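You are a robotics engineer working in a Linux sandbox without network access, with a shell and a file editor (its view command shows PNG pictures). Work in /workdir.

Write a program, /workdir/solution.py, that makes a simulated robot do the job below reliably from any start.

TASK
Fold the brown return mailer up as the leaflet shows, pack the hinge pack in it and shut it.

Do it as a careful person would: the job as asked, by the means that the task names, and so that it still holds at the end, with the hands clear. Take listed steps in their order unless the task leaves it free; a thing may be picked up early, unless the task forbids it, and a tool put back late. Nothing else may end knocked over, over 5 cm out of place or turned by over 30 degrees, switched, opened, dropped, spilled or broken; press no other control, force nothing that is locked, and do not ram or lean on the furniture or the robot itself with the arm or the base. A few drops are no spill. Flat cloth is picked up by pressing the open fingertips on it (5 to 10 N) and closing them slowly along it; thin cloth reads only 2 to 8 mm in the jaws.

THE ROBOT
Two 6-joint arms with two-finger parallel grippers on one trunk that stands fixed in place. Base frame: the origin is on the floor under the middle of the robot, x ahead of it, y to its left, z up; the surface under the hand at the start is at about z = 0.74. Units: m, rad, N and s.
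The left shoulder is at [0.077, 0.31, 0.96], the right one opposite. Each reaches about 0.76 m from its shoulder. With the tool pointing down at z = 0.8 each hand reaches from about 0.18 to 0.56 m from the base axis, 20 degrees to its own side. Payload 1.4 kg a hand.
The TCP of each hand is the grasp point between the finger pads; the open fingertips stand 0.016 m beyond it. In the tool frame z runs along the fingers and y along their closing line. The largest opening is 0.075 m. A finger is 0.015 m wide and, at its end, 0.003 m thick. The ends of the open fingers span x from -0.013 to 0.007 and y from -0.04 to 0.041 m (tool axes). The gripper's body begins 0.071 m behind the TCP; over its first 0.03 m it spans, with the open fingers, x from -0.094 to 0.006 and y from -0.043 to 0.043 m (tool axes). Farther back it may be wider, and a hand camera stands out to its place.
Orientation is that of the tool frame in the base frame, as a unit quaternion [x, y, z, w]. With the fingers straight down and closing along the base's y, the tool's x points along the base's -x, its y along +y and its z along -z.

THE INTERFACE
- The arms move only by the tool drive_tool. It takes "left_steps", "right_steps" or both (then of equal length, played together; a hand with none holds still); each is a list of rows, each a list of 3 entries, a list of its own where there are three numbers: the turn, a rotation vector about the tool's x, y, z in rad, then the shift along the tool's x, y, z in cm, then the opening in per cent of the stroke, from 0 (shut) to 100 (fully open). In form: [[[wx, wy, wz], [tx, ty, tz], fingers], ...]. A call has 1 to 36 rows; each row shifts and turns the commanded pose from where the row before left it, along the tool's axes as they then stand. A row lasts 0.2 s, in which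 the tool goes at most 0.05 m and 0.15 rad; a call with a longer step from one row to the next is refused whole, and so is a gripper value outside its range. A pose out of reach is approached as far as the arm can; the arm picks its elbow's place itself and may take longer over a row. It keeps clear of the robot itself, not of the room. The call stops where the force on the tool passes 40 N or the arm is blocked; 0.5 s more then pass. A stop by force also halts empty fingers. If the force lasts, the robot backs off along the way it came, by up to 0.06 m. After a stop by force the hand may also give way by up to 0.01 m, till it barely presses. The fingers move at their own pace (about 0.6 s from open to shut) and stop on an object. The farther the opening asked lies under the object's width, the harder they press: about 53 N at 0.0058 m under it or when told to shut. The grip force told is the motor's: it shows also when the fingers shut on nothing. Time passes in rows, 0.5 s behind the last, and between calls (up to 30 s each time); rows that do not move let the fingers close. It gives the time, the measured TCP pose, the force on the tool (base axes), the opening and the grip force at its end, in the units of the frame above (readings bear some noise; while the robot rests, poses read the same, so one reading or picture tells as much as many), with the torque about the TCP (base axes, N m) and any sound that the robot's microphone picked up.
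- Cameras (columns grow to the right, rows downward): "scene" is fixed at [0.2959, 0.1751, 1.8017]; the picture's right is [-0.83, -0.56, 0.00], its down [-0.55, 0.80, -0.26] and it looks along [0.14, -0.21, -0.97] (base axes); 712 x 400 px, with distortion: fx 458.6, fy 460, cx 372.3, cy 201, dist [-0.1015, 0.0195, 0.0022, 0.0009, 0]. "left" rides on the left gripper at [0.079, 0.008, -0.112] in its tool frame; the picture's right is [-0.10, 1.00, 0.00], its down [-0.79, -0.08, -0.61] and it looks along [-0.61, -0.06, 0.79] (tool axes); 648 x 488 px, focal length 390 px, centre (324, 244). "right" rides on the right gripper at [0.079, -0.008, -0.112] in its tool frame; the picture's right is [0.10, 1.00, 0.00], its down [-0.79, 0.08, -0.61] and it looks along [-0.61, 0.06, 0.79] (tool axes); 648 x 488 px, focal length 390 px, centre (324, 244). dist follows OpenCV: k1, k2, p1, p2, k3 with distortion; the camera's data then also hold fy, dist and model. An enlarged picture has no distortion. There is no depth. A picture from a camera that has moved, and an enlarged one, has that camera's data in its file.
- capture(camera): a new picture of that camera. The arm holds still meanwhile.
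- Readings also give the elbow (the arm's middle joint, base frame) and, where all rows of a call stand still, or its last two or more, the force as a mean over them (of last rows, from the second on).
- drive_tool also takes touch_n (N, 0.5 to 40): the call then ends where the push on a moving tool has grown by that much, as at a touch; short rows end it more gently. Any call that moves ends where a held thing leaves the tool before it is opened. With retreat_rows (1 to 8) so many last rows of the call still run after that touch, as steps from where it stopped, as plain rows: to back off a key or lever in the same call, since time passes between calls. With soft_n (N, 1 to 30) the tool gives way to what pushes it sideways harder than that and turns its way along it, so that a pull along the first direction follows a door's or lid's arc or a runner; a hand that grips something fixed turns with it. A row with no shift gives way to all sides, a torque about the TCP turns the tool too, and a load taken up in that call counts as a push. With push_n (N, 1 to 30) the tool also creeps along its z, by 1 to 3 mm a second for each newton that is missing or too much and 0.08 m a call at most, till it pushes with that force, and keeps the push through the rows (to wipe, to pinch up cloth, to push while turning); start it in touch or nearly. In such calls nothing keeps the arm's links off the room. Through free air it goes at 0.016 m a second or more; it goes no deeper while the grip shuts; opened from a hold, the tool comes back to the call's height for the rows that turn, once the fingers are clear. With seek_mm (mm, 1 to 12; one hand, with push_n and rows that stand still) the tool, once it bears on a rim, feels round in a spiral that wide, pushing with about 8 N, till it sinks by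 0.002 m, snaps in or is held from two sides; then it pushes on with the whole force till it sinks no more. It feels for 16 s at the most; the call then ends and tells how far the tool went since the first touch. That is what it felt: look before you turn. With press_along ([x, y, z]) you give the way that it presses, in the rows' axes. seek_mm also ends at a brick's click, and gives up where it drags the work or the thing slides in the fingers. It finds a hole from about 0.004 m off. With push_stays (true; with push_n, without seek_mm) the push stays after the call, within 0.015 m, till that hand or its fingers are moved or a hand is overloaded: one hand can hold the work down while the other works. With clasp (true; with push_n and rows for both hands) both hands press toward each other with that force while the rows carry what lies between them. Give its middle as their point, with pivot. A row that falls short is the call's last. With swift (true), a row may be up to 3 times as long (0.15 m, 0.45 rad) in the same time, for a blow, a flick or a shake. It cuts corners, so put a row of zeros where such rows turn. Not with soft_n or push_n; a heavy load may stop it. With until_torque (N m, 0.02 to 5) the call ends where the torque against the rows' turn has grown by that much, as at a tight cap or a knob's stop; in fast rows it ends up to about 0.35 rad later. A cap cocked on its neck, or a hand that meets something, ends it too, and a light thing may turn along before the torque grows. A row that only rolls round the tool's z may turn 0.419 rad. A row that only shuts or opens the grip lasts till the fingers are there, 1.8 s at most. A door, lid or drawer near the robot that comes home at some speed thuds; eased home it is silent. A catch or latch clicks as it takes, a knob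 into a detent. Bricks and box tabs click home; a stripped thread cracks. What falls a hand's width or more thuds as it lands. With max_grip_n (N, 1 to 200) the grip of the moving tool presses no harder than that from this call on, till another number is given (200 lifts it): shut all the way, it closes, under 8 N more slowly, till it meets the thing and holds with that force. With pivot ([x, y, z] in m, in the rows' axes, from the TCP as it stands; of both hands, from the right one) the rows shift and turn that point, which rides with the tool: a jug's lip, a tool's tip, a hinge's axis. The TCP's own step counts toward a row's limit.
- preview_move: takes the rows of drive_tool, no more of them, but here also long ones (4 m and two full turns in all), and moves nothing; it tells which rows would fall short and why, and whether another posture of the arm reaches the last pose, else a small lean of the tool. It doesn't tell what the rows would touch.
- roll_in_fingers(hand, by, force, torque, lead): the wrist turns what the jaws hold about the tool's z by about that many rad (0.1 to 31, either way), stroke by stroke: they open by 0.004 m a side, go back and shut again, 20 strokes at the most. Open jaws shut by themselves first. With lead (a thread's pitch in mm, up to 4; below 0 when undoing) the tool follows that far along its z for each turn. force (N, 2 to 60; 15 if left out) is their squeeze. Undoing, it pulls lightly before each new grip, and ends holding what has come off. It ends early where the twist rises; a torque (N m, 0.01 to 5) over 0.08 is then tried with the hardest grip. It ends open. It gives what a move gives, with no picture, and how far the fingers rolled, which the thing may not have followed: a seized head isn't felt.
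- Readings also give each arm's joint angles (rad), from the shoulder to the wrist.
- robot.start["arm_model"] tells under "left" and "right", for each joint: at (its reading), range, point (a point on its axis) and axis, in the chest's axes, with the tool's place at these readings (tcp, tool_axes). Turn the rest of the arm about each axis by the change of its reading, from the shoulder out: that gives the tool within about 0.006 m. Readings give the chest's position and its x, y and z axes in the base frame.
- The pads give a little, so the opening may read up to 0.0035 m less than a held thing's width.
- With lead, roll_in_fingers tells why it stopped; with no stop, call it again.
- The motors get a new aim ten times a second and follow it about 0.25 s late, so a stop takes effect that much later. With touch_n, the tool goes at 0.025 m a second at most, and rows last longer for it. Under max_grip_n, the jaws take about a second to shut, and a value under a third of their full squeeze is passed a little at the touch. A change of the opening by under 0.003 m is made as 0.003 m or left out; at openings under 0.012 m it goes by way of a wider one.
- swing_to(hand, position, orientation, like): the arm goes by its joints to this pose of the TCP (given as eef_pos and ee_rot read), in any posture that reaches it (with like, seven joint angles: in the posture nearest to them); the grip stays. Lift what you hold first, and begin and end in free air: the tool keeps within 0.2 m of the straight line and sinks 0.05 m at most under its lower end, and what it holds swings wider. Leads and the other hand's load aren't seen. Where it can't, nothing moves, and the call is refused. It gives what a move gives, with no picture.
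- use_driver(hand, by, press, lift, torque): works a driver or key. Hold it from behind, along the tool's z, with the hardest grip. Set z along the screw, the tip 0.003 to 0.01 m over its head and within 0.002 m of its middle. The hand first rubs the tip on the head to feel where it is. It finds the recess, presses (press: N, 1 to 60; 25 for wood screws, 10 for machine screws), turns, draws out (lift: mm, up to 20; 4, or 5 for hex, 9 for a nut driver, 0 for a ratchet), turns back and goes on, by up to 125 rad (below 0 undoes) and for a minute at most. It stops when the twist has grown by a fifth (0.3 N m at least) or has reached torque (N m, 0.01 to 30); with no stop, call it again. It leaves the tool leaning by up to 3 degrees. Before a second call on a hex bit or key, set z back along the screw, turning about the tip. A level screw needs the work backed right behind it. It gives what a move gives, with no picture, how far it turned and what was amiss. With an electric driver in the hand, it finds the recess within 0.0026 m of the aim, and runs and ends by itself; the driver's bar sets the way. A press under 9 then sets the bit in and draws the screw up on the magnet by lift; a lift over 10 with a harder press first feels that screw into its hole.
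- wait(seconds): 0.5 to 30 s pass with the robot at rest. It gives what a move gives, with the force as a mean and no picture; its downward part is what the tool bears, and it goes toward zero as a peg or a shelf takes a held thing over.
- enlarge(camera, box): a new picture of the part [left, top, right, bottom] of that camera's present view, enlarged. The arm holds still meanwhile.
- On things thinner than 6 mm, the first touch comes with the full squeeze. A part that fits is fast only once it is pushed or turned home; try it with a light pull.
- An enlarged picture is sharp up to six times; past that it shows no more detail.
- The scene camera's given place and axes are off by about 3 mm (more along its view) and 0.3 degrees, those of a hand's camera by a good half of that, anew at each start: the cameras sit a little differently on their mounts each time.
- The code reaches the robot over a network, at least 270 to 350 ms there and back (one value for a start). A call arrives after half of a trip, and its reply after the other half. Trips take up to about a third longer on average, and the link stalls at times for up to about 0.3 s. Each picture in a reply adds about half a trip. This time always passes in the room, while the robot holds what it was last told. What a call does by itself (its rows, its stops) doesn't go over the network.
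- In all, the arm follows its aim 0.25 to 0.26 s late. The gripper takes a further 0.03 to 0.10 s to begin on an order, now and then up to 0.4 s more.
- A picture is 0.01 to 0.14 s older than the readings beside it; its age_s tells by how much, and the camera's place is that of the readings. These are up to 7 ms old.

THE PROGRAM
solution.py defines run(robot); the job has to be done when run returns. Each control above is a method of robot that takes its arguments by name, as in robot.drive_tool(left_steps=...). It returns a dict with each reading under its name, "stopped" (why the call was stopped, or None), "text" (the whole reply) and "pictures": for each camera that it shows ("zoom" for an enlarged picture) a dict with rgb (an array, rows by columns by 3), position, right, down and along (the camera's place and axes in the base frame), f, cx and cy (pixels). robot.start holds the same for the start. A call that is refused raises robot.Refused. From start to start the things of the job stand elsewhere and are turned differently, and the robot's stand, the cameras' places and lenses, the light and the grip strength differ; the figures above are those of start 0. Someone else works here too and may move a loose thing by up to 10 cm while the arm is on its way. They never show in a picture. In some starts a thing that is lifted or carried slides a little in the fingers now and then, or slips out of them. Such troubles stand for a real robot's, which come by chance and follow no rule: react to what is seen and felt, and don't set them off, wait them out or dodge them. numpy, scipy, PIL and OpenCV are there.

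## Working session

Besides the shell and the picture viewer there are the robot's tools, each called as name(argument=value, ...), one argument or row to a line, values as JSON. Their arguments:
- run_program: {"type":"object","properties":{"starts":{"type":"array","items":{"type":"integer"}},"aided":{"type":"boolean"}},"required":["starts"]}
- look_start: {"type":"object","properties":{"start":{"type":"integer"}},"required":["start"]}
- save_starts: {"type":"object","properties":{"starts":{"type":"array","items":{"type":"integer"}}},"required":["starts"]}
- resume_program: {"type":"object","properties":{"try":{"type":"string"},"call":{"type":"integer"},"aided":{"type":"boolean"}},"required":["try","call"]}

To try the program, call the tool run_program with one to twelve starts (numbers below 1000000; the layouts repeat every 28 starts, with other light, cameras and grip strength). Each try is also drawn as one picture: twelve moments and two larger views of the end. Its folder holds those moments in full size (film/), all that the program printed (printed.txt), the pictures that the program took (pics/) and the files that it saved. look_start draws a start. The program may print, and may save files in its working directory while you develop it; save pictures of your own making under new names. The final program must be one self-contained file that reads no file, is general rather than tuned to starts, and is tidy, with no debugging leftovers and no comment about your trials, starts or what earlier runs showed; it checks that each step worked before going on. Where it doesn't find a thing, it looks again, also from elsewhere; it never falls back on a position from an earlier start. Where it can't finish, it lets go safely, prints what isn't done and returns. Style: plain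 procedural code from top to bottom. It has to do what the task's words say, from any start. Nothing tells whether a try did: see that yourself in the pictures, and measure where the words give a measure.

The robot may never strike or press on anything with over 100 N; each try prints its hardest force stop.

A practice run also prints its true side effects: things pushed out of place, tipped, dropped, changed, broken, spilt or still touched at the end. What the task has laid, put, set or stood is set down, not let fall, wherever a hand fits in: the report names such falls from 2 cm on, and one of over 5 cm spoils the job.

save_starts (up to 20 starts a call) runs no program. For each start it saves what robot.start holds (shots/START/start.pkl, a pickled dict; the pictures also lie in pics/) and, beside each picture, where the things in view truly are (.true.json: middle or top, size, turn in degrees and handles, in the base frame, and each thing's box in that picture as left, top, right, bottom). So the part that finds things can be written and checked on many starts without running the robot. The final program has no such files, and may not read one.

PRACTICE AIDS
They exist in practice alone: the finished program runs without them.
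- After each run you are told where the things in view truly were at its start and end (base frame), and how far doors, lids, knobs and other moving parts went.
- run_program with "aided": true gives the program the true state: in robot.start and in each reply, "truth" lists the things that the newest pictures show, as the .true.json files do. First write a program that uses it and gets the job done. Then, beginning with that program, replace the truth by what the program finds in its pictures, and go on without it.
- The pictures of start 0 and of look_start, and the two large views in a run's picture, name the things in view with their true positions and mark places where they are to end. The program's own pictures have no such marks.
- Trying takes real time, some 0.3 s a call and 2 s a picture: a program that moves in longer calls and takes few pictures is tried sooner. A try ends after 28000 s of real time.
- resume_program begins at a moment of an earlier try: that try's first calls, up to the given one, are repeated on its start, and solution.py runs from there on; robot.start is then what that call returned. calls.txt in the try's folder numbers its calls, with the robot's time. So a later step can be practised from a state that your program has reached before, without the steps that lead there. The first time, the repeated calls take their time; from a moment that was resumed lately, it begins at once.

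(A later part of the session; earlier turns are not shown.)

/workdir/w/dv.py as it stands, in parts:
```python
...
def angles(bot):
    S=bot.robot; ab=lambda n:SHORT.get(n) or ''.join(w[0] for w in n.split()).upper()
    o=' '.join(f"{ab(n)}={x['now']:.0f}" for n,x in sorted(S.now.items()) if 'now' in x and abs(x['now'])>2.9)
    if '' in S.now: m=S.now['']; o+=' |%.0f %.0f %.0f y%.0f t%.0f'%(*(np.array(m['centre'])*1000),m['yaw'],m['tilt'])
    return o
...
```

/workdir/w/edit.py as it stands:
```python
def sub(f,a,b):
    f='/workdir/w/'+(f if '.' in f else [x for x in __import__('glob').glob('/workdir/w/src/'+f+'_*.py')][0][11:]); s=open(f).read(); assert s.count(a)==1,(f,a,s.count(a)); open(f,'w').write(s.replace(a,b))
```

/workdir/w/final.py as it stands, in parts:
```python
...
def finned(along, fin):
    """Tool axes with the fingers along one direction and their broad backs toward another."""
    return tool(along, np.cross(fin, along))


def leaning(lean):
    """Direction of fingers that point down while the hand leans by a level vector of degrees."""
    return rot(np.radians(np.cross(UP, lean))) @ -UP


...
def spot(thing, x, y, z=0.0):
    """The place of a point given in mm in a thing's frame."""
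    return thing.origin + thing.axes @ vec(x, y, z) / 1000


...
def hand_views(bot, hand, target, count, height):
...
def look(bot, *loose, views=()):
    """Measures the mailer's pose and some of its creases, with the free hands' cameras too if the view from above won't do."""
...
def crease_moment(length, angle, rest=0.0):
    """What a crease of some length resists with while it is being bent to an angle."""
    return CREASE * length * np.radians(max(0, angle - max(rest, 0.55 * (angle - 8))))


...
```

```bash
cd /workdir; sed -n '1,82p;229,400p' w/src/e_fold.py
```

```text
# ---------------------------------------------------------------- holding and moving the box

def outward(box, hand):
    """The way from the box's middle to its end that faces this hand."""
    return -SIDE[hand] * box.axes[:, 0]


def crease_moment(length, angle, rest=0.0):
    """What a crease of some length resists with while it is being bent to an angle."""
    return CREASE * length * np.radians(max(0, angle - max(rest, 0.55 * (angle - 8))))


def check_card(bot, hand):
    if not 0.0012 < gap(bot, hand) < 0.008:
        raise Trouble("the card isn't in the jaws")


def pinch(bot, hand, P, R, opening, *detour):
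    come_to(bot, hand, P, R, opening, *detour)
    move(bot, hand, [shifted(bot, hand, opening=0)] * 3, max_grip_n=200)
    check_card(bot, hand)


def let_go(bot, hand, away=None):
    move(bot, hand, [slack(bot, hand), slack(bot, hand, opening=gap(bot, hand) + 0.025), slack(bot, hand), slack(bot, hand)], max_grip_n=200)
    withdraw(bot, hand, away)
    park(bot, hand)


def partway(box, stand, part):
    origin = box.origin + part * (stand.origin - box.origin)
    return SimpleNamespace(shape=box.shape, origin=origin, angles=box.angles,
                           axes=turn(UP, part * wrapped(yaw_of(stand) - yaw_of(box))) @ box.axes)


def carry(bot, hand, stand, lift=0.008):
    """Draws the held box over the table to another stand."""
    (p, R), box = bot.aim[hand], bot.box
    stages = [(partway(box, stand, part), lift) for part in np.linspace(0, 1, 6)] + [(stand, 0)]
    move(bot, hand, [(stage.origin + Q @ (p - box.origin) + height * UP, Q @ R, None)
                     for stage, height in stages for Q in [stage.axes @ box.axes.T]], step=0.025, swing=0.1)
    bot.box = partway(box, stand, 1)
    check_card(bot, hand)


def front_grip(box, hand, angle):
    """Fingertips' place and tool axes that pinch the front wall from above, when it stands at an angle."""
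    out, Q = outward(box, hand), turn(-box.axes[:, 0], angle - 90)
    return spot(box, 0, -54, 1.4) + 0.052 * out + 0.0226 * Q @ UP, Q @ finned(leaning(32 * out), -out)


def take_front(bot, box, hand):
    P, R = front_grip(box, hand, box.angles["front"])
    pinch(bot, hand, P, R, 0.034, 0.05 * UP - 0.05 * R[:, 2], -0.05 * R[:, 2])


def bring_to(bot, stand, *loose):
    """Sees that the box is at a stand, and takes it there by its front wall if it isn't."""
    for _ in range(5):
        box = look(bot, *loose)
        if np.linalg.norm(box.origin - stand.origin) < 0.014 and abs(wrapped(yaw_of(box) - yaw_of(stand))) < 5:
            return box
        room = lambda hand, part: min(margin(hand, *front_grip(partway(box, stand, t), hand, box.angles["front"])) for t in np.linspace(0, part, 4))
        choices = [(part, room(hand, part), hand) for hand in SIDE for part in (1, 0.75, 0.5, 0.25) if room(hand, part) > 0.02]
        if not choices:
            break
        part, _, hand = max(choices)
        take_front(bot, box, hand)
        carry(bot, hand, partway(box, stand, part), 0.004)
        let_go(bot, hand)
    raise Trouble("the box doesn't come to its place")


# ---------------------------------------------------------------- the front and the back wall

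BACK_STAND = placed(MAILER, 0.39, -0.01, 165)
HANDOVER_STAND = placed(MAILER, 0.41, 0, -115)
CATCH_X = 72
FIRST_SET = 22

def raise_walls(bot):
    if "front" not in bot.box.angles:
        slide_blank(bot)
    if bot.box.angles.get("front", 0) < 55:
        catch_front(bot, look(bot, *sorted(bot.box.angles.keys() & {"back", "front"})))
        carry(bot, "left", BACK_STAND)
        if "back" not in bot.box.angles:
            crease_back(bot, look(bot))
        hold_flat(bot, bot.box)
        look(bot, "back", "front")
        for most in (152, 156, 160):
            overbend_back(bot, bot.box, most)
            if look(bot, "back", "front").angles["back"] > 85:
                break
        if bot.box.angles["back"] < 75:
            raise Trouble("the back wall doesn't stay up")
        crease_front(bot, bot.box)
        carry(bot, "left", HANDOVER_STAND)
        bot.box.angles["back"] = 74
        let_go(bot, "left")


# ---------------------------------------------------------------- the ears and the side walls

EAR_LEAN = {1: ((0, 45, 90, 155), (32, 33, 30, 20), (0, -20, -36, -45)), -1: ((0, 45, 90, 155), (20, 28, 28, 32), (-31, -31, -22, -6))}
ARM_ROOM = 0.40  # from the box's middle to the table's rim, so that the low wrist keeps off what stands beyond it
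# Angle of the outer wall, curl of the inner wall, dip of the fingers and their opening in mm.
SIDE_PATH = ((12, 0, 34, 0), (30, 0, 30, 0), (50, 0, 28, 0), (70, 0, 28, 15), (90, 0, 30, 40), (90, 25, 36, 50), (90, 50, 44, 56),
             (90, 75, 52, 58), (90, 100, 62, 56), (90, 125, 72, 48), (90, 145, 80, 37), (90, 162, 86, 25), (90, 180, 90, 11))


def ear_pose(box, hand, end, angle):
    """The shut fingers against the outer face of the back (1) or front (-1) ear, and the force that bends it."""
    out, ey = outward(box, hand), box.axes[:, 1]
    along, way = out * cos(angle) - end * ey * sin(angle), -out * sin(angle) - end * ey * cos(angle)
    at, outwards, backwards = EAR_LEAN[end]
    lean = np.interp(angle, at, outwards) * out + np.interp(angle, at, backwards) * ey
    P = spot(box, 0, 54 * end, 20) + 0.09 * out + 0.037 * along - 0.006 * way
    return P, finned(leaning(lean), ey + 0.55 * max(end, 0) * out), 0, way * crease_moment(0.048, angle) / 0.037


def fold_ear(bot, box, hand, end):
    out = outward(box, hand)
    P, R = ear_pose(box, hand, end, 0)[:2]
    box.angles[hand + (" back ear" if end > 0 else " front ear")] = 80
    for _ in range(3):
        come_to(bot, hand, P + box.axes[:, 1] * (0.036 if end > 0 else -0.014), R, 0, 0.05 * out + 0.06 * UP, 0.04 * out)
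        strayed = trace(bot, {hand: [ear_pose(box, hand, end, angle) for angle in (*range(0, 155, 14), 155, 155)]})
        wait(bot, 6)
        move(bot, hand, [goal(bot, hand, *ear_pose(box, hand, end, angle)[:2]) for angle in (135, 110, 85, 65)], step=0.015)
        move(bot, hand, [shifted(bot, hand, 0.03 * out + 0.06 * UP)])
        if max(strayed[3:]) < 0.016:
            return
    raise Trouble("the fingers catch while they fold an ear")


def right_back(bot, box, hand):
    """Pushes the back wall upright by the lid's wing."""
    out, ey = outward(box, hand), box.axes[:, 1]
    R = finned(leaning(58 * unit(out - 0.25 * ey)), ey)
    behind = lambda angle, x: goal(bot, hand, spot(box, 0, 60 + 112 * cos(angle) / sin(angle), 113.4) + x * out, R, 0)
    move(bot, hand, [behind(85, 0.16), behind(62, 0.155), behind(62, 0.108)], step=0.025)
    move(bot, hand, [behind(angle, 0.108) for angle in (80, 100, 100, 100, 100)], step=0.012)
    move(bot, hand, [behind(80, 0.108), behind(75, 0.16)], step=0.02)


def side_pose(box, hand, outer, curl, dip, opening):
    """The upper fingertip on the inner wall, which is curled over from the outer wall."""
    out, ey = outward(box, hand), box.axes[:, 1]
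    e = lambda angle: out * cos(angle) + UP * sin(angle)
    tip = (spot(box, 0, -8, 1.4) + 0.0933 * out + 0.053 * e(outer) + 0.007 * e(outer + min(curl, 90))
           + np.interp(curl, (0, 140), (0.03, 0.044)) * e(outer + curl) - 0.002 * e(outer + curl + 90))
    R = tool(-e(dip) + ey * np.interp(outer + curl, (0, 150), (0.2, 0.5)), e(90 + dip))
    return tip - e(90 + dip) * opening / 2000, R @ turn(UP, 180 * (R[:, 0] @ ey > 0)), opening / 1000


def side_grip(box, hand):
    P, R, _ = side_pose(box, hand, *SIDE_PATH[-1])
    return P + 0.005 * UP, R


def hold_by_front(bot, box, hand):
    """Holds the box down by its front wall; gives the aims that would lift the box's far end a little."""
    take_front(bot, box, hand)
    P, R = front_grip(box, hand, 90)
    rest, box.angles["front"] = box.angles["front"], 88
    move(bot, hand, [bend_front(bot, box, hand, P, R, angle, rest, down) for angle, down in ((rest, 5), (88, 12))], step=0.01, swing=0.1)
    p, eased, _ = bend_front(bot, box, hand, P, R, 64, 90, 0)
    return [bend_front(bot, box, hand, P, R, 70, 90, 3), (p + 0.04 * UP, eased, None)]


def hold_by_side(bot, box, hand):
    """Holds the box down by its finished side wall; gives the aims that would lift the box's far end a little."""
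    (P, R), inward = side_grip(box, hand), np.cross(outward(box, hand), UP)
    come_to(bot, hand, P, R, 0.034, 0.04 * UP - 0.06 * R[:, 2], -0.06 * R[:, 2])
    move(bot, hand, [shifted(bot, hand, opening=0)] * 3 + [goal(bot, hand, P, R, 0, -12 * UP, 0.5 * inward)] * 2, max_grip_n=200)
    if not 0.005 < gap(bot, hand) < 0.016:
        raise Trouble("the side wall isn't in the jaws")
    return [goal(bot, hand, P, R), goal(bot, hand, P + 0.002 * UP, turn(inward, -8) @ R)]


def roll_side(bot, box, hand, tilting):
    """While the other hand tilts the box, the fingers slip under the side wall; then they raise it and roll it over the ears."""
    holder, out = OTHER[hand], outward(box, hand)
    held = (*bot.aim[holder], None)
    P, R, _ = side_pose(box, hand, 0, *SIDE_PATH[0][1:])
    P = P + 0.01 * UP - 0.012 * box.axes[:, 1]
    move(bot, holder, tilting)
    come_to(bot, hand, P + 0.038 * out, R, 0, 0.05 * UP)
    move(bot, hand, [goal(bot, hand, P, R), goal(bot, hand, *side_pose(box, hand, *SIDE_PATH[0]))], step=0.012)
    move(bot, holder, [tilting[0], held], step=0.012)
    trace(bot, {hand: [side_pose(box, hand, *state) for state in between(SIDE_PATH[1:-1], 2)]})


def seat_tabs(bot, box, hand):
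    """Squeezes the double wall and rocks it inward till both of its tabs have clicked into the base."""
    (P, R), inward = side_grip(box, hand), np.cross(outward(box, hand), UP)
    for push in (15, 24):
        move(bot, hand, [goal(bot, hand, P, R, 0)] * 4, max_grip_n=200)
        held = where(bot, hand)[0]
        for angle in (0, 6, 12, 17, 22):
            if bot.clicks < 2:
                rocked = goal(bot, hand, held, turn(inward, angle) @ R, 0, -push * UP, inward * min(0.8, angle / 6))
                move(bot, hand, [rocked] * 3, max_grip_n=2 * push)
        if bot.clicks >= 2:
            return
        move(bot, hand, [slack(bot, hand), goal(bot, hand, P, R, 0.025)], step=0.01)
    raise Trouble("the side wall's tabs don't click")


def close_end(bot, hand):
    holder = OTHER[hand]
    second = holder + " inner" in bot.box.angles
    aside = np.clip(bot.rim[2] - ARM_ROOM, -0.145, 0) if hand == "left" else 0
    box = bring_to(bot, nudged(SIDE_STAND, vec(0, aside, 0, 0, 0, 0)), *(["lid"] if second else ["back", "front"]))
    tilting = (hold_by_side if second else hold_by_front)(bot, box, holder)
    box = look(bot) if second else look(bot, "back", "front")
    for end in (1, -1):
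        fold_ear(bot, box, hand, end)
    if not second:
        right_back(bot, box, hand)
    bot.clicks = 0
    roll_side(bot, box, hand, tilting)
    if second:
        let_go(bot, holder)
    seat_tabs(bot, box, hand)
    box.angles.update({name: 90 for name in box.shape.panels if name.startswith(hand) and "wing" not in name}, front=90, back=89 if second else 86)
    for free in sorted(SIDE.keys() - bot.parked):
        let_go(bot, free)
```

```bash
cd /workdir; grep -E '!!' runs/0[6-8]*/log.txt | grep -vE '!! heard: click(, click)*$' | grep -E "left the tool|thud|heard" | sed -E 's/^runs\/([0-9]+_start[0-9]+)\/log.txt:\[[0-9]+\] ([a-z_<]+) .*!!/\2/; s/row [0-9]+//; s/; the commanded.*//' | cut -c1-130 | sort | uniq -c | sort -rn | head -20; grep -B6 "isn't in the jaws @.*pack" runs/0[6-8]*/log.txt | sed -E 's/ (L|R)(BE|FE|IW|OW|WT|LW)=-?[0-9]+//g; s/log.txt//; s/runs\///' | cut -c1-190 | head -30; grep -hE "fell|drop|thud" runs/*/calls.txt runs/*/printed.txt 2>/dev/null | head
```

```text
      9 trace<roll_side stopped in  (right hand): the held thing left the tool
      2 trace<shut_lid stopped in  (left hand): the held thing left the tool
      2 trace<roll_side stopped in  (left hand): the held thing left the tool
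      1 set_pack_aside<make_ready stopped in  (left hand): the held thing left the tool
      1 park<let_go stopped in  (right hand): the held thing left the tool
075_start0/-  PACK at 507 186 y92 err 2.6 1.1 y0.0 sh0.67
075_start0/-[38] take_pack<set_pack_aside l(-299 90 80) f(1 3 1) c9 g74  |395 -100 741 y-95 t0 P508,188,753,y-88,t0
075_start0/-[39] take_pack<set_pack_aside capture left
075_start0/-[40] come_to<take_pack l(-298 90 37) f(0 9 0) c3 g74  |395 -100 741 y-95 t0 P567,217,753,y-92,t0
075_start0/-[41] take_pack<set_pack_aside l(-298 90 13) f(0 9 -1) c1 g0  |395 -100 741 y-95 t0 P582,224,753,y-91,t0
075_start0/-[42] take_pack<set_pack_aside l(-298 89 46) f(0 -1 2) c3 g0  |395 -100 741 y-95 t0 P582,224,753,y-91,t0
075_start0/:== TROUBLE lay the blank ready : the hinge pack isn't in the jaws @ make_ready set_pack_aside take_pack check_pack
--
079_start38/-[46] trace<settle l(-268 8 34) f(2 -4 -1) c2 g75  |370 -97 741 y-123 t0 P520,118,753,y-89,t0
079_start38/-[47] take_pack<set_pack_aside l(-262 11 9) f(-1 2 -0) c1 g52  |370 -97 741 y-123 t0 P521,118,753,y-89,t0
079_start38/-[48] take_pack<set_pack_aside l(-266 6 43) f(-0 -2 2) c10 g52  |370 -97 741 y-123 t0 P519,124,785,y-90,t1
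079_start38/-[49] set_pack_aside<make_ready l(-374 -33 47) f(-50 40 3) c11 g20  |370 -97 741 y-123 t0 P536,191,753,y-91,t0 !! stopped in row 7 (left hand): the held thing left the tool; the 
079_start38/-[50] trace<settle l(-408 -49 48) f(0 -0 -0) c10 g0  |370 -97 741 y-123 t0 P536,191,753,y-91,t0
079_start38/-[51] trace<settle l(-406 -51 46) f(-3 2 -1) c3 g0  |370 -97 741 y-123 t0 P536,191,753,y-91,t0
079_start38/:== TROUBLE lay the blank ready : the hinge pack isn't in the jaws @ make_ready set_pack_aside lay_pack check_pack
```

```bash
cd /workdir/w; python3 - <<'E'
from edit import sub
sub('f','''    P = spot(box, 0, 55.5, 120) + 0.082 * out + 0.033 * along - 0.006 * way
    return P, finned(leaning(lean), -out), 0, way * crease_moment(0.085, angle) / 0.033


def fold_wing(bot, hand):
    box = bring_to''','''    lever = np.interp(angle, (30, 60, 110, 140), (0.033, 0.03, 0.03, 0.033))
    P = spot(box, 0, 55.5, 120) + 0.082 * out + lever * along - 0.006 * way
    return P, finned(leaning(lean), -out), 0, way * crease_moment(0.085, angle) / lever


def bend_wing(bot, hand):
    """Overbends a wing while the other hand holds the lid by its flap; gives the angle at which the wing stays."""
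    box = bring_to''')
sub('f','''    if look(bot, "lid", wing, views=hand_views(bot, hand, spot(box, 0, 40, 120) + 0.08 * out, 1, 0.24)).angles[wing] < 66:
        raise''','''    return look(bot, "lid", wing, views=hand_views(bot, hand, spot(box, 0, 40, 120) + 0.08 * out, 1, 0.24)).angles[wing]


def fold_wing(bot, hand):
    if bend_wing(bot, hand) < 65 and bend_wing(bot, hand) < 55:
        raise''')
E
./sol "tries=4"; sed -n '/^def lid_axes/,$p' src/f_lid.py
```

```text
def lid_axes(box, lean):
    return finned(-lid_way(box, lean) - 0.3 * box.axes[:, 0], -box.axes[:, 0])


def tuck_pose(box, lid, flap, lean, opening):
    """The front fingertip on the flap's face, the rear finger over its crease."""
    tip = spot(box, 0, 54.5, 54.5) + 0.1044 * lid_way(box, lid) + 0.036 * lid_way(box, lid + flap) - 0.003 * lid_way(box, lid + flap + 90)
    return tip + lid_way(box, lean - 90) * (opening / 2000 + 0.0015), lid_axes(box, lean), opening / 1000


def press_pose(box, lid, lean, opening):
    """The rear fingertip on the lid, near its front edge."""
    tip = spot(box, 0, 57.5, 54.5) + 0.088 * lid_way(box, lid) - 0.002 * lid_way(box, lid + 90)
    return tip - lid_way(box, lean - 90) * opening / 2000, lid_axes(box, lean), opening / 1000


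def shut_lid(bot):
    """With the right hand as a stop behind the box, the left tucks the flap in behind the front wall and presses the lid home."""
    box = look(bot, "lid", "flap", views=[slant_view(bot, "left", spot(bot.box, 0, -120, 200), -bot.box.axes[:, 1])])
    ex, ey, _ = box.axes.T
    stop, Q = spot(box, 0, 58, 44), finned(leaning(48 * ey + 22 * ex), -ex)
    states = [state for state in between(TUCK_PATH, 4) if state[0] >= min(box.angles["lid"] - 2, 57)]
    states = [(states[0][0], flap, *states[0][2:]) for flap in np.arange(35, states[0][1], 9)] + states
    path = [tuck_pose(box, *state) for state in states] + [press_pose(box, *state) for state in between(PRESS_PATH, 2)]
    come_to(bot, "right", stop + 0.004 * ey, Q, 0, 0.06 * ey + 0.04 * UP)
    come_to(bot, "left", *path[0], 0.025 * UP - 0.02 * ey)
    trace(bot, {"left": path, "right": [(stop, Q, 0)] * len(path)})
    move(bot, "left", [slack(bot, "left"), slack(bot, "left", 0.03 * UP)], step=0.008)
    drive(bot, {"left": [shifted(bot, "left", 0.06 * UP)],
                "right": [slack(bot, "right"), slack(bot, "right", 0.03 * ey), slack(bot, "right", 0.05 * ey + 0.05 * UP)]})
    park(bot, *SIDE)
    box.angles.update(lid=70, flap=90)
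    if look(bot, "lid", "flap", views=[slant_view(bot, "right", spot(box, 50, 100, 190), unit(ey + 0.5 * ex))]).angles["lid"] < 82:
        raise Trouble("the lid doesn't stay shut")
```

run_program(
  starts=[86,92,95,96,101,108],
  aided=true,
)

```text
start 86: the program ran to its end; ended at 1285 s after 654 calls; force stops 0; side effects: none; picture: runs/088_start86/film.png
truly, at the start (base frame, m): brown return mailer middle [0.363, -0.149, 0.741], turned 15.0 degrees; hinge pack middle [0.574, 0.07, 0.753], turned -89.0 degrees; brown return mailer inside top [0.362, -0.145, 0.743], turned 15.0 degrees; brown return mailer front wall middle [0.383, -0.226, 0.741], turned to 0.0 degrees (shut 90.0, open 0.0); brown return mailer left front ear middle [0.273, -0.254, 0.741], turned to -0.0 degrees (shut 90.0, open 0.0); brown return mailer left outer wall middle [0.247, -0.179, 0.741], turned to -0.0 degrees (shut 90.0, open 0.0); brown return mailer tuck flap middle [0.304, 0.079, 0.741], turned to -0.0 degrees (shut 90.0, open 0.0); brown return mailer left wall top middle [0.218, -0.186, 0.741], turned to -0.0 degrees (shut 90.0, open 0.0); brown return mailer lid middle [0.323, 0.006, 0.741], turned to -0.0 degrees (shut 90.0, open 0.0); brown return mailer right front ear middle [0.493, -0.197, 0.741], turned to -0.0 degrees (shut 90.0, open 0.0); brown return mailer left lid wing middle [0.225, -0.019, 0.741], turned to 0.0 degrees (shut 90.0, open 0.0); brown return mailer left inner wall middle [0.19, -0.194, 0.741], turned to -0.0 degrees (shut 90.0, open 0.0); brown return mailer right outer wall middle [0.479, -0.119, 0.741], turned to -0.0 degrees (shut 90.0, open 0.0); brown return mailer back wall middle [0.343, -0.071, 0.741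], turned to -0.0 degrees (shut 90.0, open 0.0); brown return mailer left back ear middle [0.233, -0.1, 0.741], turned to 0.0 degrees (shut 90.0, open 0.0); brown return mailer right lid wing middle [0.421, 0.032, 0.741], turned to 0.0 degrees (shut 90.0, open 0.0)
truly, at the end (base frame, m): brown return mailer middle [0.431, -0.006, 0.741], turned -149.0 degrees; hinge pack middle [0.439, -0.031, 0.756], turned -149.0 degrees; brown return mailer inside top [0.433, -0.009, 0.743], turned -149.0 degrees; brown return mailer right wall top middle [0.353, -0.052, 0.795], turned to 81.0 degrees (shut 90.0, open 0.0); brown return mailer right outer wall middle [0.351, -0.053, 0.768], turned to 89.5 degrees (shut 90.0, open 0.0); brown return mailer right inner wall middle [0.357, -0.05, 0.77], turned to 98.2 degrees (shut 90.0, open 0.0); brown return mailer right lid wing middle [0.36, -0.048, 0.773], turned to 88.8 degrees (shut 90.0, open 0.0); brown return mailer front wall middle [0.403, 0.041, 0.768], turned to 89.2 degrees (shut 90.0, open 0.0); brown return mailer tuck flap middle [0.405, 0.038, 0.767], turned to 88.3 degrees (shut 90.0, open 0.0); brown return mailer back wall middle [0.458, -0.052, 0.768], turned to 91.3 degrees (shut 90.0, open 0.0); brown return mailer lid middle [0.431, -0.006, 0.792], turned to 91.2 degrees (shut 90.0, open 0.0); brown return mailer left wall top middle [0.509, 0.04, 0.795], turned to 82.3 degrees (shut 90.0, open 0.0); brown return mailer left lid wing middle [0.502, 0.036, 0.773], turned to 88.8 degrees (shut 90.0, open 0.0); brown return mailer left inner wall middle [0.505, 0.038, 0.769], turned to 96.9 degrees (shut 90.0, open 0.0)
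truly, parts that move: brown return mailer front wall turns from 90 (shut) to 0 (open) degrees: 0 at the start, -0.1 to 114.3 on the way, 89.2 at the end; brown return mailer left front ear turns from 90 (shut) to 0 (open) degrees: -0 at the start, -0.1 to 165.7 on the way, 89.5 at the end; brown return mailer left outer wall turns from 90 (shut) to 0 (open) degrees: -0 at the start, -0 to 90.6 on the way, 89.5 at the end; brown return mailer tuck flap turns from 90 (shut) to 0 (open) degrees: -0 at the start, -4.7 to 119 on the way, 88.3 at the end; brown return mailer left wall top turns from 90 (shut) to 0 (open) degrees: -0 at the start, -0 to 98.5 on the way, 82.3 at the end; brown return mailer lid turns from 90 (shut) to 0 (open) degrees: -0 at the start, -1.6 to 91.2 on the way, 91.2 at the end; brown return mailer right front ear turns from 90 (shut) to 0 (open) degrees: -0 at the start, -0 to 167.9 on the way, 89.5 at the end; brown return mailer left lid wing turns from 90 (shut) to 0 (open) degrees: 0 at the start, 0 to 143.6 on the way, 88.8 at the end
DONE

start 92: the program ran to its end; ended at 1135 s after 577 calls; force stops 0; side effects: none; picture: runs/088_start92/film.png
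truly, at the start (base frame, m): brown return mailer middle [0.399, -0.235, 0.741], turned -112.0 degrees; hinge pack middle [0.533, 0.016, 0.753], turned -88.0 degrees; brown return mailer inside top [0.403, -0.237, 0.743], turned -112.0 degrees; brown return mailer right outer wall middle [0.354, -0.346, 0.741], turned to -0.0 degrees (shut 90.0, open 0.0); brown return mailer right wall top middle [0.343, -0.374, 0.741], turned to 0.0 degrees (shut 90.0, open 0.0); brown return mailer right back ear middle [0.43, -0.37, 0.741], turned to 0.0 degrees (shut 90.0, open 0.0); brown return mailer right inner wall middle [0.332, -0.401, 0.741], turned to 0.0 degrees (shut 90.0, open 0.0); brown return mailer right front ear middle [0.283, -0.311, 0.741], turned to -0.0 degrees (shut 90.0, open 0.0); brown return mailer back wall middle [0.474, -0.266, 0.741], turned to -0.0 degrees (shut 90.0, open 0.0); brown return mailer front wall middle [0.325, -0.205, 0.741], turned to -0.0 degrees (shut 90.0, open 0.0); brown return mailer right lid wing middle [0.51, -0.389, 0.741], turned to 0.0 degrees (shut 90.0, open 0.0); brown return mailer lid middle [0.547, -0.295, 0.741], turned to -0.0 degrees (shut 90.0, open 0.0); brown return mailer left outer wall middle [0.444, -0.124, 0.741], turned to -0.0 degrees (shut 90.0, open 0.0); brown return mailer left back ear middle [0.515, -0.16, 0.741], turned to 0.0 degrees (shut 90.0, open 0.0); brown return mailer left front ear middle [0.368, -0.1, 0.741], turned to -0.0 degrees (shut 90.0, open 0.0); brown return mailer left wall top middle [0.455, -0.096, 0.741], turned to 0.0 degrees (shut 90.0, open 0.0)
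truly, at the end (base frame, m): brown return mailer middle [0.41, 0.001, 0.741], turned -151.0 degrees; hinge pack middle [0.422, -0.022, 0.756], turned -151.0 degrees; brown return mailer inside top [0.412, -0.003, 0.743], turned -151.0 degrees; brown return mailer right wall top middle [0.332, -0.043, 0.795], turned to 80.1 degrees (shut 90.0, open 0.0); brown return mailer right outer wall middle [0.329, -0.045, 0.768], turned to 89.6 degrees (shut 90.0, open 0.0); brown return mailer right inner wall middle [0.335, -0.041, 0.77], turned to 99.0 degrees (shut 90.0, open 0.0); brown return mailer right lid wing middle [0.338, -0.04, 0.773], turned to 88.8 degrees (shut 90.0, open 0.0); brown return mailer front wall middle [0.384, 0.048, 0.768], turned to 89.0 degrees (shut 90.0, open 0.0); brown return mailer tuck flap middle [0.385, 0.046, 0.767], turned to 88.4 degrees (shut 90.0, open 0.0); brown return mailer back wall middle [0.436, -0.046, 0.768], turned to 91.4 degrees (shut 90.0, open 0.0); brown return mailer left wall top middle [0.489, 0.045, 0.795], turned to 80.5 degrees (shut 90.0, open 0.0); brown return mailer left lid wing middle [0.482, 0.041, 0.773], turned to 88.8 degrees (shut 90.0, open 0.0); brown return mailer left inner wall middle [0.486, 0.043, 0.77], turned to 98.6 degrees (shut 90.0, open 0.0); brown return mailer lid middle [0.411, 0.0, 0.792], turned to 91.1 degrees (shut 90.0, open 0.0); brown return mailer left outer wall middle [0.492, 0.046, 0.768], turned to 89.5 degrees (shut 90.0, open 0.0)
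truly, parts that move: brown return mailer right outer wall turns from 90 (shut) to 0 (open) degrees: -0 at the start, -0.4 to 90.5 on the way, 89.6 at the end; brown return mailer right wall top turns from 90 (shut) to 0 (open) degrees: 0 at the start, -0.9 to 99.4 on the way, 80.1 at the end; brown return mailer right back ear turns from 90 (shut) to 0 (open) degrees: 0 at the start, -21.5 to 159.4 on the way, 89.5 at the end; brown return mailer right inner wall turns from 90 (shut) to 0 (open) degrees: 0 at the start, -0.6 to 105.1 on the way, 99 at the end; brown return mailer right front ear turns from 90 (shut) to 0 (open) degrees: -0 at the start, -0 to 165.6 on the way, 89.5 at the end; brown return mailer back wall turns from 90 (shut) to 0 (open) degrees: -0 at the start, -0 to 145.6 on the way, 91.4 at the end; brown return mailer front wall turns from 90 (shut) to 0 (open) degrees: -0 at the start, -0 to 114.5 on the way, 89 at the end; brown return mailer right lid wing turns from 90 (shut) to 0 (open) degrees: 0 at the start, -0.9 to 142.4 on the way, 88.8 at the end
DONE

start 95: the program ran to its end; ended at 1244 s after 632 calls; force stops 0; side effects: none; picture: runs/088_start95/film.png
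truly, at the start (base frame, m): brown return mailer middle [0.389, -0.239, 0.741], turned 33.0 degrees; hinge pack middle [0.556, -0.007, 0.753], turned -88.0 degrees; brown return mailer inside top [0.387, -0.236, 0.743], turned 33.0 degrees; brown return mailer left outer wall middle [0.289, -0.305, 0.741], turned to -0.0 degrees (shut 90.0, open 0.0); brown return mailer left back ear middle [0.251, -0.235, 0.741], turned to 0.0 degrees (shut 90.0, open 0.0); brown return mailer left wall top middle [0.264, -0.321, 0.741], turned to 0.0 degrees (shut 90.0, open 0.0); brown return mailer left inner wall middle [0.239, -0.337, 0.741], turned to 0.0 degrees (shut 90.0, open 0.0); brown return mailer left front ear middle [0.338, -0.367, 0.741], turned to -0.0 degrees (shut 90.0, open 0.0); brown return mailer back wall middle [0.345, -0.171, 0.741], turned to -0.0 degrees (shut 90.0, open 0.0); brown return mailer left lid wing middle [0.217, -0.16, 0.741], turned to 0.0 degrees (shut 90.0, open 0.0); brown return mailer front wall middle [0.433, -0.306, 0.741], turned to 0.0 degrees (shut 90.0, open 0.0); brown return mailer lid middle [0.302, -0.105, 0.741], turned to -0.0 degrees (shut 90.0, open 0.0); brown return mailer right back ear middle [0.441, -0.111, 0.741], turned to 0.0 degrees (shut 90.0, open 0.0); brown return mailer right outer wall middle [0.49, -0.173, 0.741], turned to -0.0 degrees (shut 90.0, open 0.0); brown return mailer tuck flap middle [0.261, -0.042, 0.741], turned to -0.0 degrees (shut 90.0, open 0.0); brown return mailer right front ear middle [0.528, -0.243, 0.741], turned to -0.0 degrees (shut 90.0, open 0.0)
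truly, at the end (base frame, m): brown return mailer middle [0.42, 0.007, 0.741], turned -149.0 degrees; hinge pack middle [0.427, -0.018, 0.756], turned -149.0 degrees; brown return mailer inside top [0.422, 0.004, 0.743], turned -149.0 degrees; brown return mailer right wall top middle [0.342, -0.039, 0.795], turned to 82.4 degrees (shut 90.0, open 0.0); brown return mailer front wall middle [0.392, 0.054, 0.768], turned to 89.1 degrees (shut 90.0, open 0.0); brown return mailer right outer wall middle [0.339, -0.041, 0.768], turned to 89.5 degrees (shut 90.0, open 0.0); brown return mailer tuck flap middle [0.393, 0.051, 0.767], turned to 88.4 degrees (shut 90.0, open 0.0); brown return mailer right inner wall middle [0.346, -0.037, 0.769], turned to 96.8 degrees (shut 90.0, open 0.0); brown return mailer right lid wing middle [0.349, -0.035, 0.773], turned to 88.8 degrees (shut 90.0, open 0.0); brown return mailer back wall middle [0.447, -0.039, 0.768], turned to 91.4 degrees (shut 90.0, open 0.0); brown return mailer left wall top middle [0.497, 0.054, 0.795], turned to 80.5 degrees (shut 90.0, open 0.0); brown return mailer left lid wing middle [0.49, 0.049, 0.773], turned to 88.8 degrees (shut 90.0, open 0.0); brown return mailer left inner wall middle [0.494, 0.052, 0.77], turned to 98.7 degrees (shut 90.0, open 0.0); brown return mailer lid middle [0.42, 0.007, 0.792], turned to 91.1 degrees (shut 90.0, open 0.0); brown return mailer left outer wall middle [0.5, 0.055, 0.768], turned to 89.5 degrees (shut 90.0, open 0.0)
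truly, parts that move: brown return mailer left outer wall turns from 90 (shut) to 0 (open) degrees: -0 at the start, -0.1 to 90.7 on the way, 89.5 at the end; brown return mailer left back ear turns from 90 (shut) to 0 (open) degrees: 0 at the start, -17.3 to 146.5 on the way, 89.5 at the end; brown return mailer left wall top turns from 90 (shut) to 0 (open) degrees: 0 at the start, -0.1 to 93.6 on the way, 80.5 at the end; brown return mailer left inner wall turns from 90 (shut) to 0 (open) degrees: 0 at the start, 0 to 107.1 on the way, 98.7 at the end; brown return mailer left front ear turns from 90 (shut) to 0 (open) degrees: -0 at the start, -0 to 165.7 on the way, 89.5 at the end; brown return mailer back wall turns from 90 (shut) to 0 (open) degrees: -0 at the start, -0 to 143.9 on the way, 91.4 at the end; brown return mailer left lid wing turns from 90 (shut) to 0 (open) degrees: 0 at the start, 0 to 142.1 on the way, 88.8 at the end; brown return mailer front wall turns from 90 (shut) to 0 (open) degrees: 0 at the start, 0 to 113.9 on the way, 89.1 at the end
DONE

start 96: the program ran to its end; ended at 763 s after 296 calls; force stops 0; side effects: none; picture: runs/088_start96/film.png
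truly, at the start (base frame, m): brown return mailer middle [0.476, -0.219, 0.741], turned -23.0 degrees; hinge pack middle [0.686, 0.05, 0.753], turned -89.0 degrees; brown return mailer inside top [0.478, -0.215, 0.743], turned -23.0 degrees; brown return mailer left inner wall middle [0.312, -0.148, 0.741], turned to 0.0 degrees (shut 90.0, open 0.0); brown return mailer left wall top middle [0.339, -0.159, 0.741], turned to 0.0 degrees (shut 90.0, open 0.0); brown return mailer left front ear middle [0.341, -0.247, 0.741], turned to -0.0 degrees (shut 90.0, open 0.0); brown return mailer left outer wall middle [0.366, -0.171, 0.741], turned to -0.0 degrees (shut 90.0, open 0.0); brown return mailer left back ear middle [0.404, -0.101, 0.741], turned to 0.0 degrees (shut 90.0, open 0.0); brown return mailer front wall middle [0.444, -0.293, 0.741], turned to 0.0 degrees (shut 90.0, open 0.0); brown return mailer back wall middle [0.508, -0.145, 0.741], turned to -0.0 degrees (shut 90.0, open 0.0); brown return mailer left lid wing middle [0.447, -0.032, 0.741], turned to 0.0 degrees (shut 90.0, open 0.0); brown return mailer lid middle [0.54, -0.073, 0.741], turned to -0.0 degrees (shut 90.0, open 0.0); brown return mailer right front ear middle [0.549, -0.337, 0.741], turned to -0.0 degrees (shut 90.0, open 0.0); brown return mailer right outer wall middle [0.586, -0.267, 0.741], turned to -0.0 degrees (shut 90.0, open 0.0); brown return mailer right back ear middle [0.612, -0.192, 0.741], turned to 0.0 degrees (shut 90.0, open 0.0); brown return mailer right wall top middle [0.614, -0.279, 0.741], turned to 0.0 degrees (shut 90.0, open 0.0)
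truly, at the end (base frame, m): brown return mailer middle [0.387, -0.159, 0.742], turned 179.0 degrees; hinge pack middle [0.526, 0.137, 0.753], turned -90.0 degrees; brown return mailer inside top [0.387, -0.163, 0.743], turned 179.0 degrees; brown return mailer right lid wing middle [0.284, -0.318, 0.742], turned to 0.0 degrees (shut 90.0, open 0.0); brown return mailer tuck flap middle [0.384, -0.394, 0.741], turned to 0.0 degrees (shut 90.0, open 0.0); brown return mailer lid middle [0.385, -0.318, 0.742], turned to 0.0 degrees (shut 90.0, open 0.0); brown return mailer right back ear middle [0.273, -0.236, 0.742], turned to 0.0 degrees (shut 90.0, open 0.0); brown return mailer back wall middle [0.386, -0.24, 0.742], turned to -0.0 degrees (shut 90.0, open 0.0); brown return mailer left lid wing middle [0.486, -0.321, 0.742], turned to 0.0 degrees (shut 90.0, open 0.0); brown return mailer right outer wall middle [0.267, -0.157, 0.741], turned to -0.4 degrees (shut 90.0, open 0.0); brown return mailer right wall top middle [0.238, -0.157, 0.741], turned to -0.0 degrees (shut 90.0, open 0.0); brown return mailer right inner wall middle [0.208, -0.156, 0.741], turned to 0.1 degrees (shut 90.0, open 0.0); brown return mailer left back ear middle [0.5, -0.24, 0.742], turned to 0.1 degrees (shut 90.0, open 0.0); brown return mailer left outer wall middle [0.507, -0.161, 0.742], turned to 0.0 degrees (shut 90.0, open 0.0); brown return mailer right front ear middle [0.275, -0.078, 0.742], turned to 0.0 degrees (shut 90.0, open 0.0); brown return mailer front wall middle [0.389, -0.079, 0.742], turned to 0.0 degrees (shut 90.0, open 0.0)
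truly, parts that move: brown return mailer left inner wall turns from 90 (shut) to 0 (open) degrees: 0 at the start, 0 to 0 on the way, -0 at the end; brown return mailer left wall top turns from 90 (shut) to 0 (open) degrees: 0 at the start, 0 to 0 on the way, -0 at the end; brown return mailer left front ear turns from 90 (shut) to 0 (open) degrees: -0 at the start, -0 to 0.1 on the way, 0.1 at the end; brown return mailer left outer wall turns from 90 (shut) to 0 (open) degrees: -0 at the start, -0 to -0 on the way, 0 at the end; brown return mailer left back ear turns from 90 (shut) to 0 (open) degrees: 0 at the start, 0 to 0.1 on the way, 0.1 at the end; brown return mailer front wall turns from 90 (shut) to 0 (open) degrees: 0 at the start, -0.1 to 0 on the way, 0 at the end; brown return mailer back wall turns from 90 (shut) to 0 (open) degrees: -0 at the start, -0.1 to -0 on the way, -0 at the end; brown return mailer left lid wing turns from 90 (shut) to 0 (open) degrees: 0 at the start, 0 to 0.1 on the way, 0 at the end
TROUBLE 1 no room is found for the hinge pack
TROUBLE 1 no room is found for the hinge pack
TROUBLE 1 no room is found for the hinge pack
TROUBLE 1 no room is found for the hinge pack

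start 101: the program ran to its end; ended at 1198 s after 592 calls; force stops 0; side effects: none; picture: runs/088_start101/film.png
truly, at the start (base frame, m): brown return mailer middle [0.403, -0.254, 0.741], turned -107.0 degrees; hinge pack middle [0.555, 0.013, 0.753], turned -88.0 degrees; brown return mailer inside top [0.407, -0.255, 0.743], turned -107.0 degrees; brown return mailer right front ear middle [0.294, -0.34, 0.741], turned to -0.0 degrees (shut 90.0, open 0.0); brown return mailer front wall middle [0.327, -0.231, 0.741], turned to 0.0 degrees (shut 90.0, open 0.0); brown return mailer right outer wall middle [0.368, -0.369, 0.741], turned to -0.0 degrees (shut 90.0, open 0.0); brown return mailer right wall top middle [0.359, -0.398, 0.741], turned to 0.0 degrees (shut 90.0, open 0.0); brown return mailer right inner wall middle [0.351, -0.426, 0.741], turned to 0.0 degrees (shut 90.0, open 0.0); brown return mailer left front ear middle [0.361, -0.123, 0.741], turned to -0.0 degrees (shut 90.0, open 0.0); brown return mailer right back ear middle [0.446, -0.386, 0.741], turned to 0.0 degrees (shut 90.0, open 0.0); brown return mailer back wall middle [0.48, -0.278, 0.741], turned to -0.0 degrees (shut 90.0, open 0.0); brown return mailer left outer wall middle [0.438, -0.14, 0.741], turned to -0.0 degrees (shut 90.0, open 0.0); brown return mailer left wall top middle [0.447, -0.111, 0.741], turned to 0.0 degrees (shut 90.0, open 0.0); brown return mailer left back ear middle [0.512, -0.169, 0.741], turned to 0.0 degrees (shut 90.0, open 0.0); brown return mailer left inner wall middle [0.456, -0.083, 0.741], turned to 0.0 degrees (shut 90.0, open 0.0); brown return mailer right lid wing middle [0.527, -0.398, 0.741], turned to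 0.0 degrees (shut 90.0, open 0.0)
truly, at the end (base frame, m): brown return mailer middle [0.431, -0.004, 0.741], turned -149.0 degrees; hinge pack middle [0.443, -0.027, 0.756], turned -149.0 degrees; brown return mailer inside top [0.433, -0.008, 0.743], turned -149.0 degrees; brown return mailer right wall top middle [0.353, -0.051, 0.795], turned to 80.2 degrees (shut 90.0, open 0.0); brown return mailer right outer wall middle [0.35, -0.052, 0.768], turned to 89.6 degrees (shut 90.0, open 0.0); brown return mailer right inner wall middle [0.356, -0.049, 0.77], turned to 98.9 degrees (shut 90.0, open 0.0); brown return mailer right lid wing middle [0.36, -0.047, 0.773], turned to 88.8 degrees (shut 90.0, open 0.0); brown return mailer front wall middle [0.403, 0.042, 0.768], turned to 89.2 degrees (shut 90.0, open 0.0); brown return mailer tuck flap middle [0.404, 0.04, 0.767], turned to 88.3 degrees (shut 90.0, open 0.0); brown return mailer back wall middle [0.458, -0.05, 0.768], turned to 91.3 degrees (shut 90.0, open 0.0); brown return mailer lid middle [0.431, -0.005, 0.792], turned to 91.2 degrees (shut 90.0, open 0.0); brown return mailer left wall top middle [0.508, 0.042, 0.795], turned to 77.6 degrees (shut 90.0, open 0.0)
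truly, parts that move: brown return mailer right front ear turns from 90 (shut) to 0 (open) degrees: -0 at the start, -0 to 168.3 on the way, 89.5 at the end; brown return mailer front wall turns from 90 (shut) to 0 (open) degrees: 0 at the start, -0.1 to 115.2 on the way, 89.2 at the end; brown return mailer right outer wall turns from 90 (shut) to 0 (open) degrees: -0 at the start, -0 to 90.5 on the way, 89.6 at the end; brown return mailer right wall top turns from 90 (shut) to 0 (open) degrees: 0 at the start, 0 to 99 on the way, 80.2 at the end; brown return mailer right inner wall turns from 90 (shut) to 0 (open) degrees: 0 at the start, 0 to 107.5 on the way, 98.9 at the end; brown return mailer left front ear turns from 90 (shut) to 0 (open) degrees: -0 at the start, -0.2 to 162.5 on the way, 89.5 at the end; brown return mailer right back ear turns from 90 (shut) to 0 (open) degrees: 0 at the start, -14.2 to 148.9 on the way, 89.5 at the end; brown return mailer back wall turns from 90 (shut) to 0 (open) degrees: -0 at the start, -0 to 142.9 on the way, 91.3 at the end
DONE

start 108: the program ran to its end; ended at 1131 s after 573 calls; force stops 0; side effects: none; picture: runs/088_start108/film.png
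truly, at the start (base frame, m): brown return mailer middle [0.449, -0.07, 0.741], turned 175.0 degrees; hinge pack middle [0.574, 0.25, 0.753], turned -89.0 degrees; brown return mailer inside top [0.448, -0.074, 0.743], turned 175.0 degrees; brown return mailer right back ear middle [0.328, -0.138, 0.741], turned to 0.0 degrees (shut 90.0, open 0.0); brown return mailer right wall top middle [0.3, -0.056, 0.741], turned to 0.0 degrees (shut 90.0, open 0.0); brown return mailer right outer wall middle [0.329, -0.059, 0.741], turned to -0.0 degrees (shut 90.0, open 0.0); brown return mailer right inner wall middle [0.27, -0.053, 0.741], turned to 0.0 degrees (shut 90.0, open 0.0); brown return mailer right lid wing middle [0.333, -0.221, 0.741], turned to 0.0 degrees (shut 90.0, open 0.0); brown return mailer back wall middle [0.441, -0.151, 0.741], turned to -0.0 degrees (shut 90.0, open 0.0); brown return mailer right front ear middle [0.343, 0.019, 0.741], turned to -0.0 degrees (shut 90.0, open 0.0); brown return mailer lid middle [0.434, -0.229, 0.741], turned to -0.0 degrees (shut 90.0, open 0.0); brown return mailer front wall middle [0.456, 0.01, 0.741], turned to 0.0 degrees (shut 90.0, open 0.0); brown return mailer tuck flap middle [0.427, -0.304, 0.741], turned to -0.0 degrees (shut 90.0, open 0.0); brown return mailer left back ear middle [0.554, -0.16, 0.741], turned to 0.0 degrees (shut 90.0, open 0.0); brown return mailer left lid wing middle [0.534, -0.24, 0.741], turned to 0.0 degrees (shut 90.0, open 0.0); brown return mailer left outer wall middle [0.568, -0.082, 0.741], turned to -0.0 degrees (shut 90.0, open 0.0)
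truly, at the end (base frame, m): brown return mailer middle [0.419, 0.0, 0.741], turned -150.0 degrees; hinge pack middle [0.433, -0.021, 0.756], turned -150.0 degrees; brown return mailer inside top [0.421, -0.003, 0.743], turned -150.0 degrees; brown return mailer right wall top middle [0.341, -0.045, 0.795], turned to 80.1 degrees (shut 90.0, open 0.0); brown return mailer right outer wall middle [0.339, -0.047, 0.768], turned to 89.6 degrees (shut 90.0, open 0.0); brown return mailer right inner wall middle [0.345, -0.043, 0.77], turned to 99.0 degrees (shut 90.0, open 0.0); brown return mailer right lid wing middle [0.348, -0.041, 0.773], turned to 88.8 degrees (shut 90.0, open 0.0); brown return mailer front wall middle [0.392, 0.047, 0.768], turned to 89.1 degrees (shut 90.0, open 0.0); brown return mailer tuck flap middle [0.394, 0.045, 0.767], turned to 88.4 degrees (shut 90.0, open 0.0); seat cover middle [0.612, -0.619, 0.798], its own corners [[0.482, -0.736, 0.799], [0.73, -0.741, 0.799], [0.737, -0.509, 0.799], [0.489, -0.504, 0.799]], 100% lying open; stool seat board middle [0.61, -0.62, 0.789], turned 0.0 degrees; brown return mailer back wall middle [0.446, -0.046, 0.768], turned to 91.4 degrees (shut 90.0, open 0.0); brown return mailer left wall top middle [0.497, 0.046, 0.795], turned to 81.0 degrees (shut 90.0, open 0.0); brown return mailer left lid wing middle [0.491, 0.042, 0.773], turned to 88.8 degrees (shut 90.0, open 0.0); brown return mailer left inner wall middle [0.494, 0.044, 0.77], turned to 98.2 degrees (shut 90.0, open 0.0); brown return mailer left outer wall middle [0.5, 0.047, 0.768], turned to 89.5 degrees (shut 90.0, open 0.0)
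truly, parts that move: brown return mailer right back ear turns from 90 (shut) to 0 (open) degrees: 0 at the start, -17.9 to 155.1 on the way, 89.5 at the end; brown return mailer right wall top turns from 90 (shut) to 0 (open) degrees: 0 at the start, -0.1 to 99.3 on the way, 80.1 at the end; brown return mailer right outer wall turns from 90 (shut) to 0 (open) degrees: -0 at the start, -0 to 90.5 on the way, 89.6 at the end; brown return mailer right inner wall turns from 90 (shut) to 0 (open) degrees: 0 at the start, 0 to 109.4 on the way, 99 at the end; brown return mailer right lid wing turns from 90 (shut) to 0 (open) degrees: 0 at the start, -1.4 to 141.9 on the way, 88.8 at the end; brown return mailer back wall turns from 90 (shut) to 0 (open) degrees: -0 at the start, -0 to 144.2 on the way, 91.4 at the end; brown return mailer right front ear turns from 90 (shut) to 0 (open) degrees: -0 at the start, -0 to 164.7 on the way, 89.5 at the end; brown return mailer lid turns from 90 (shut) to 0 (open) degrees: -0 at the start, -2 to 91.1 on the way, 91.1 at the end
DONE
```

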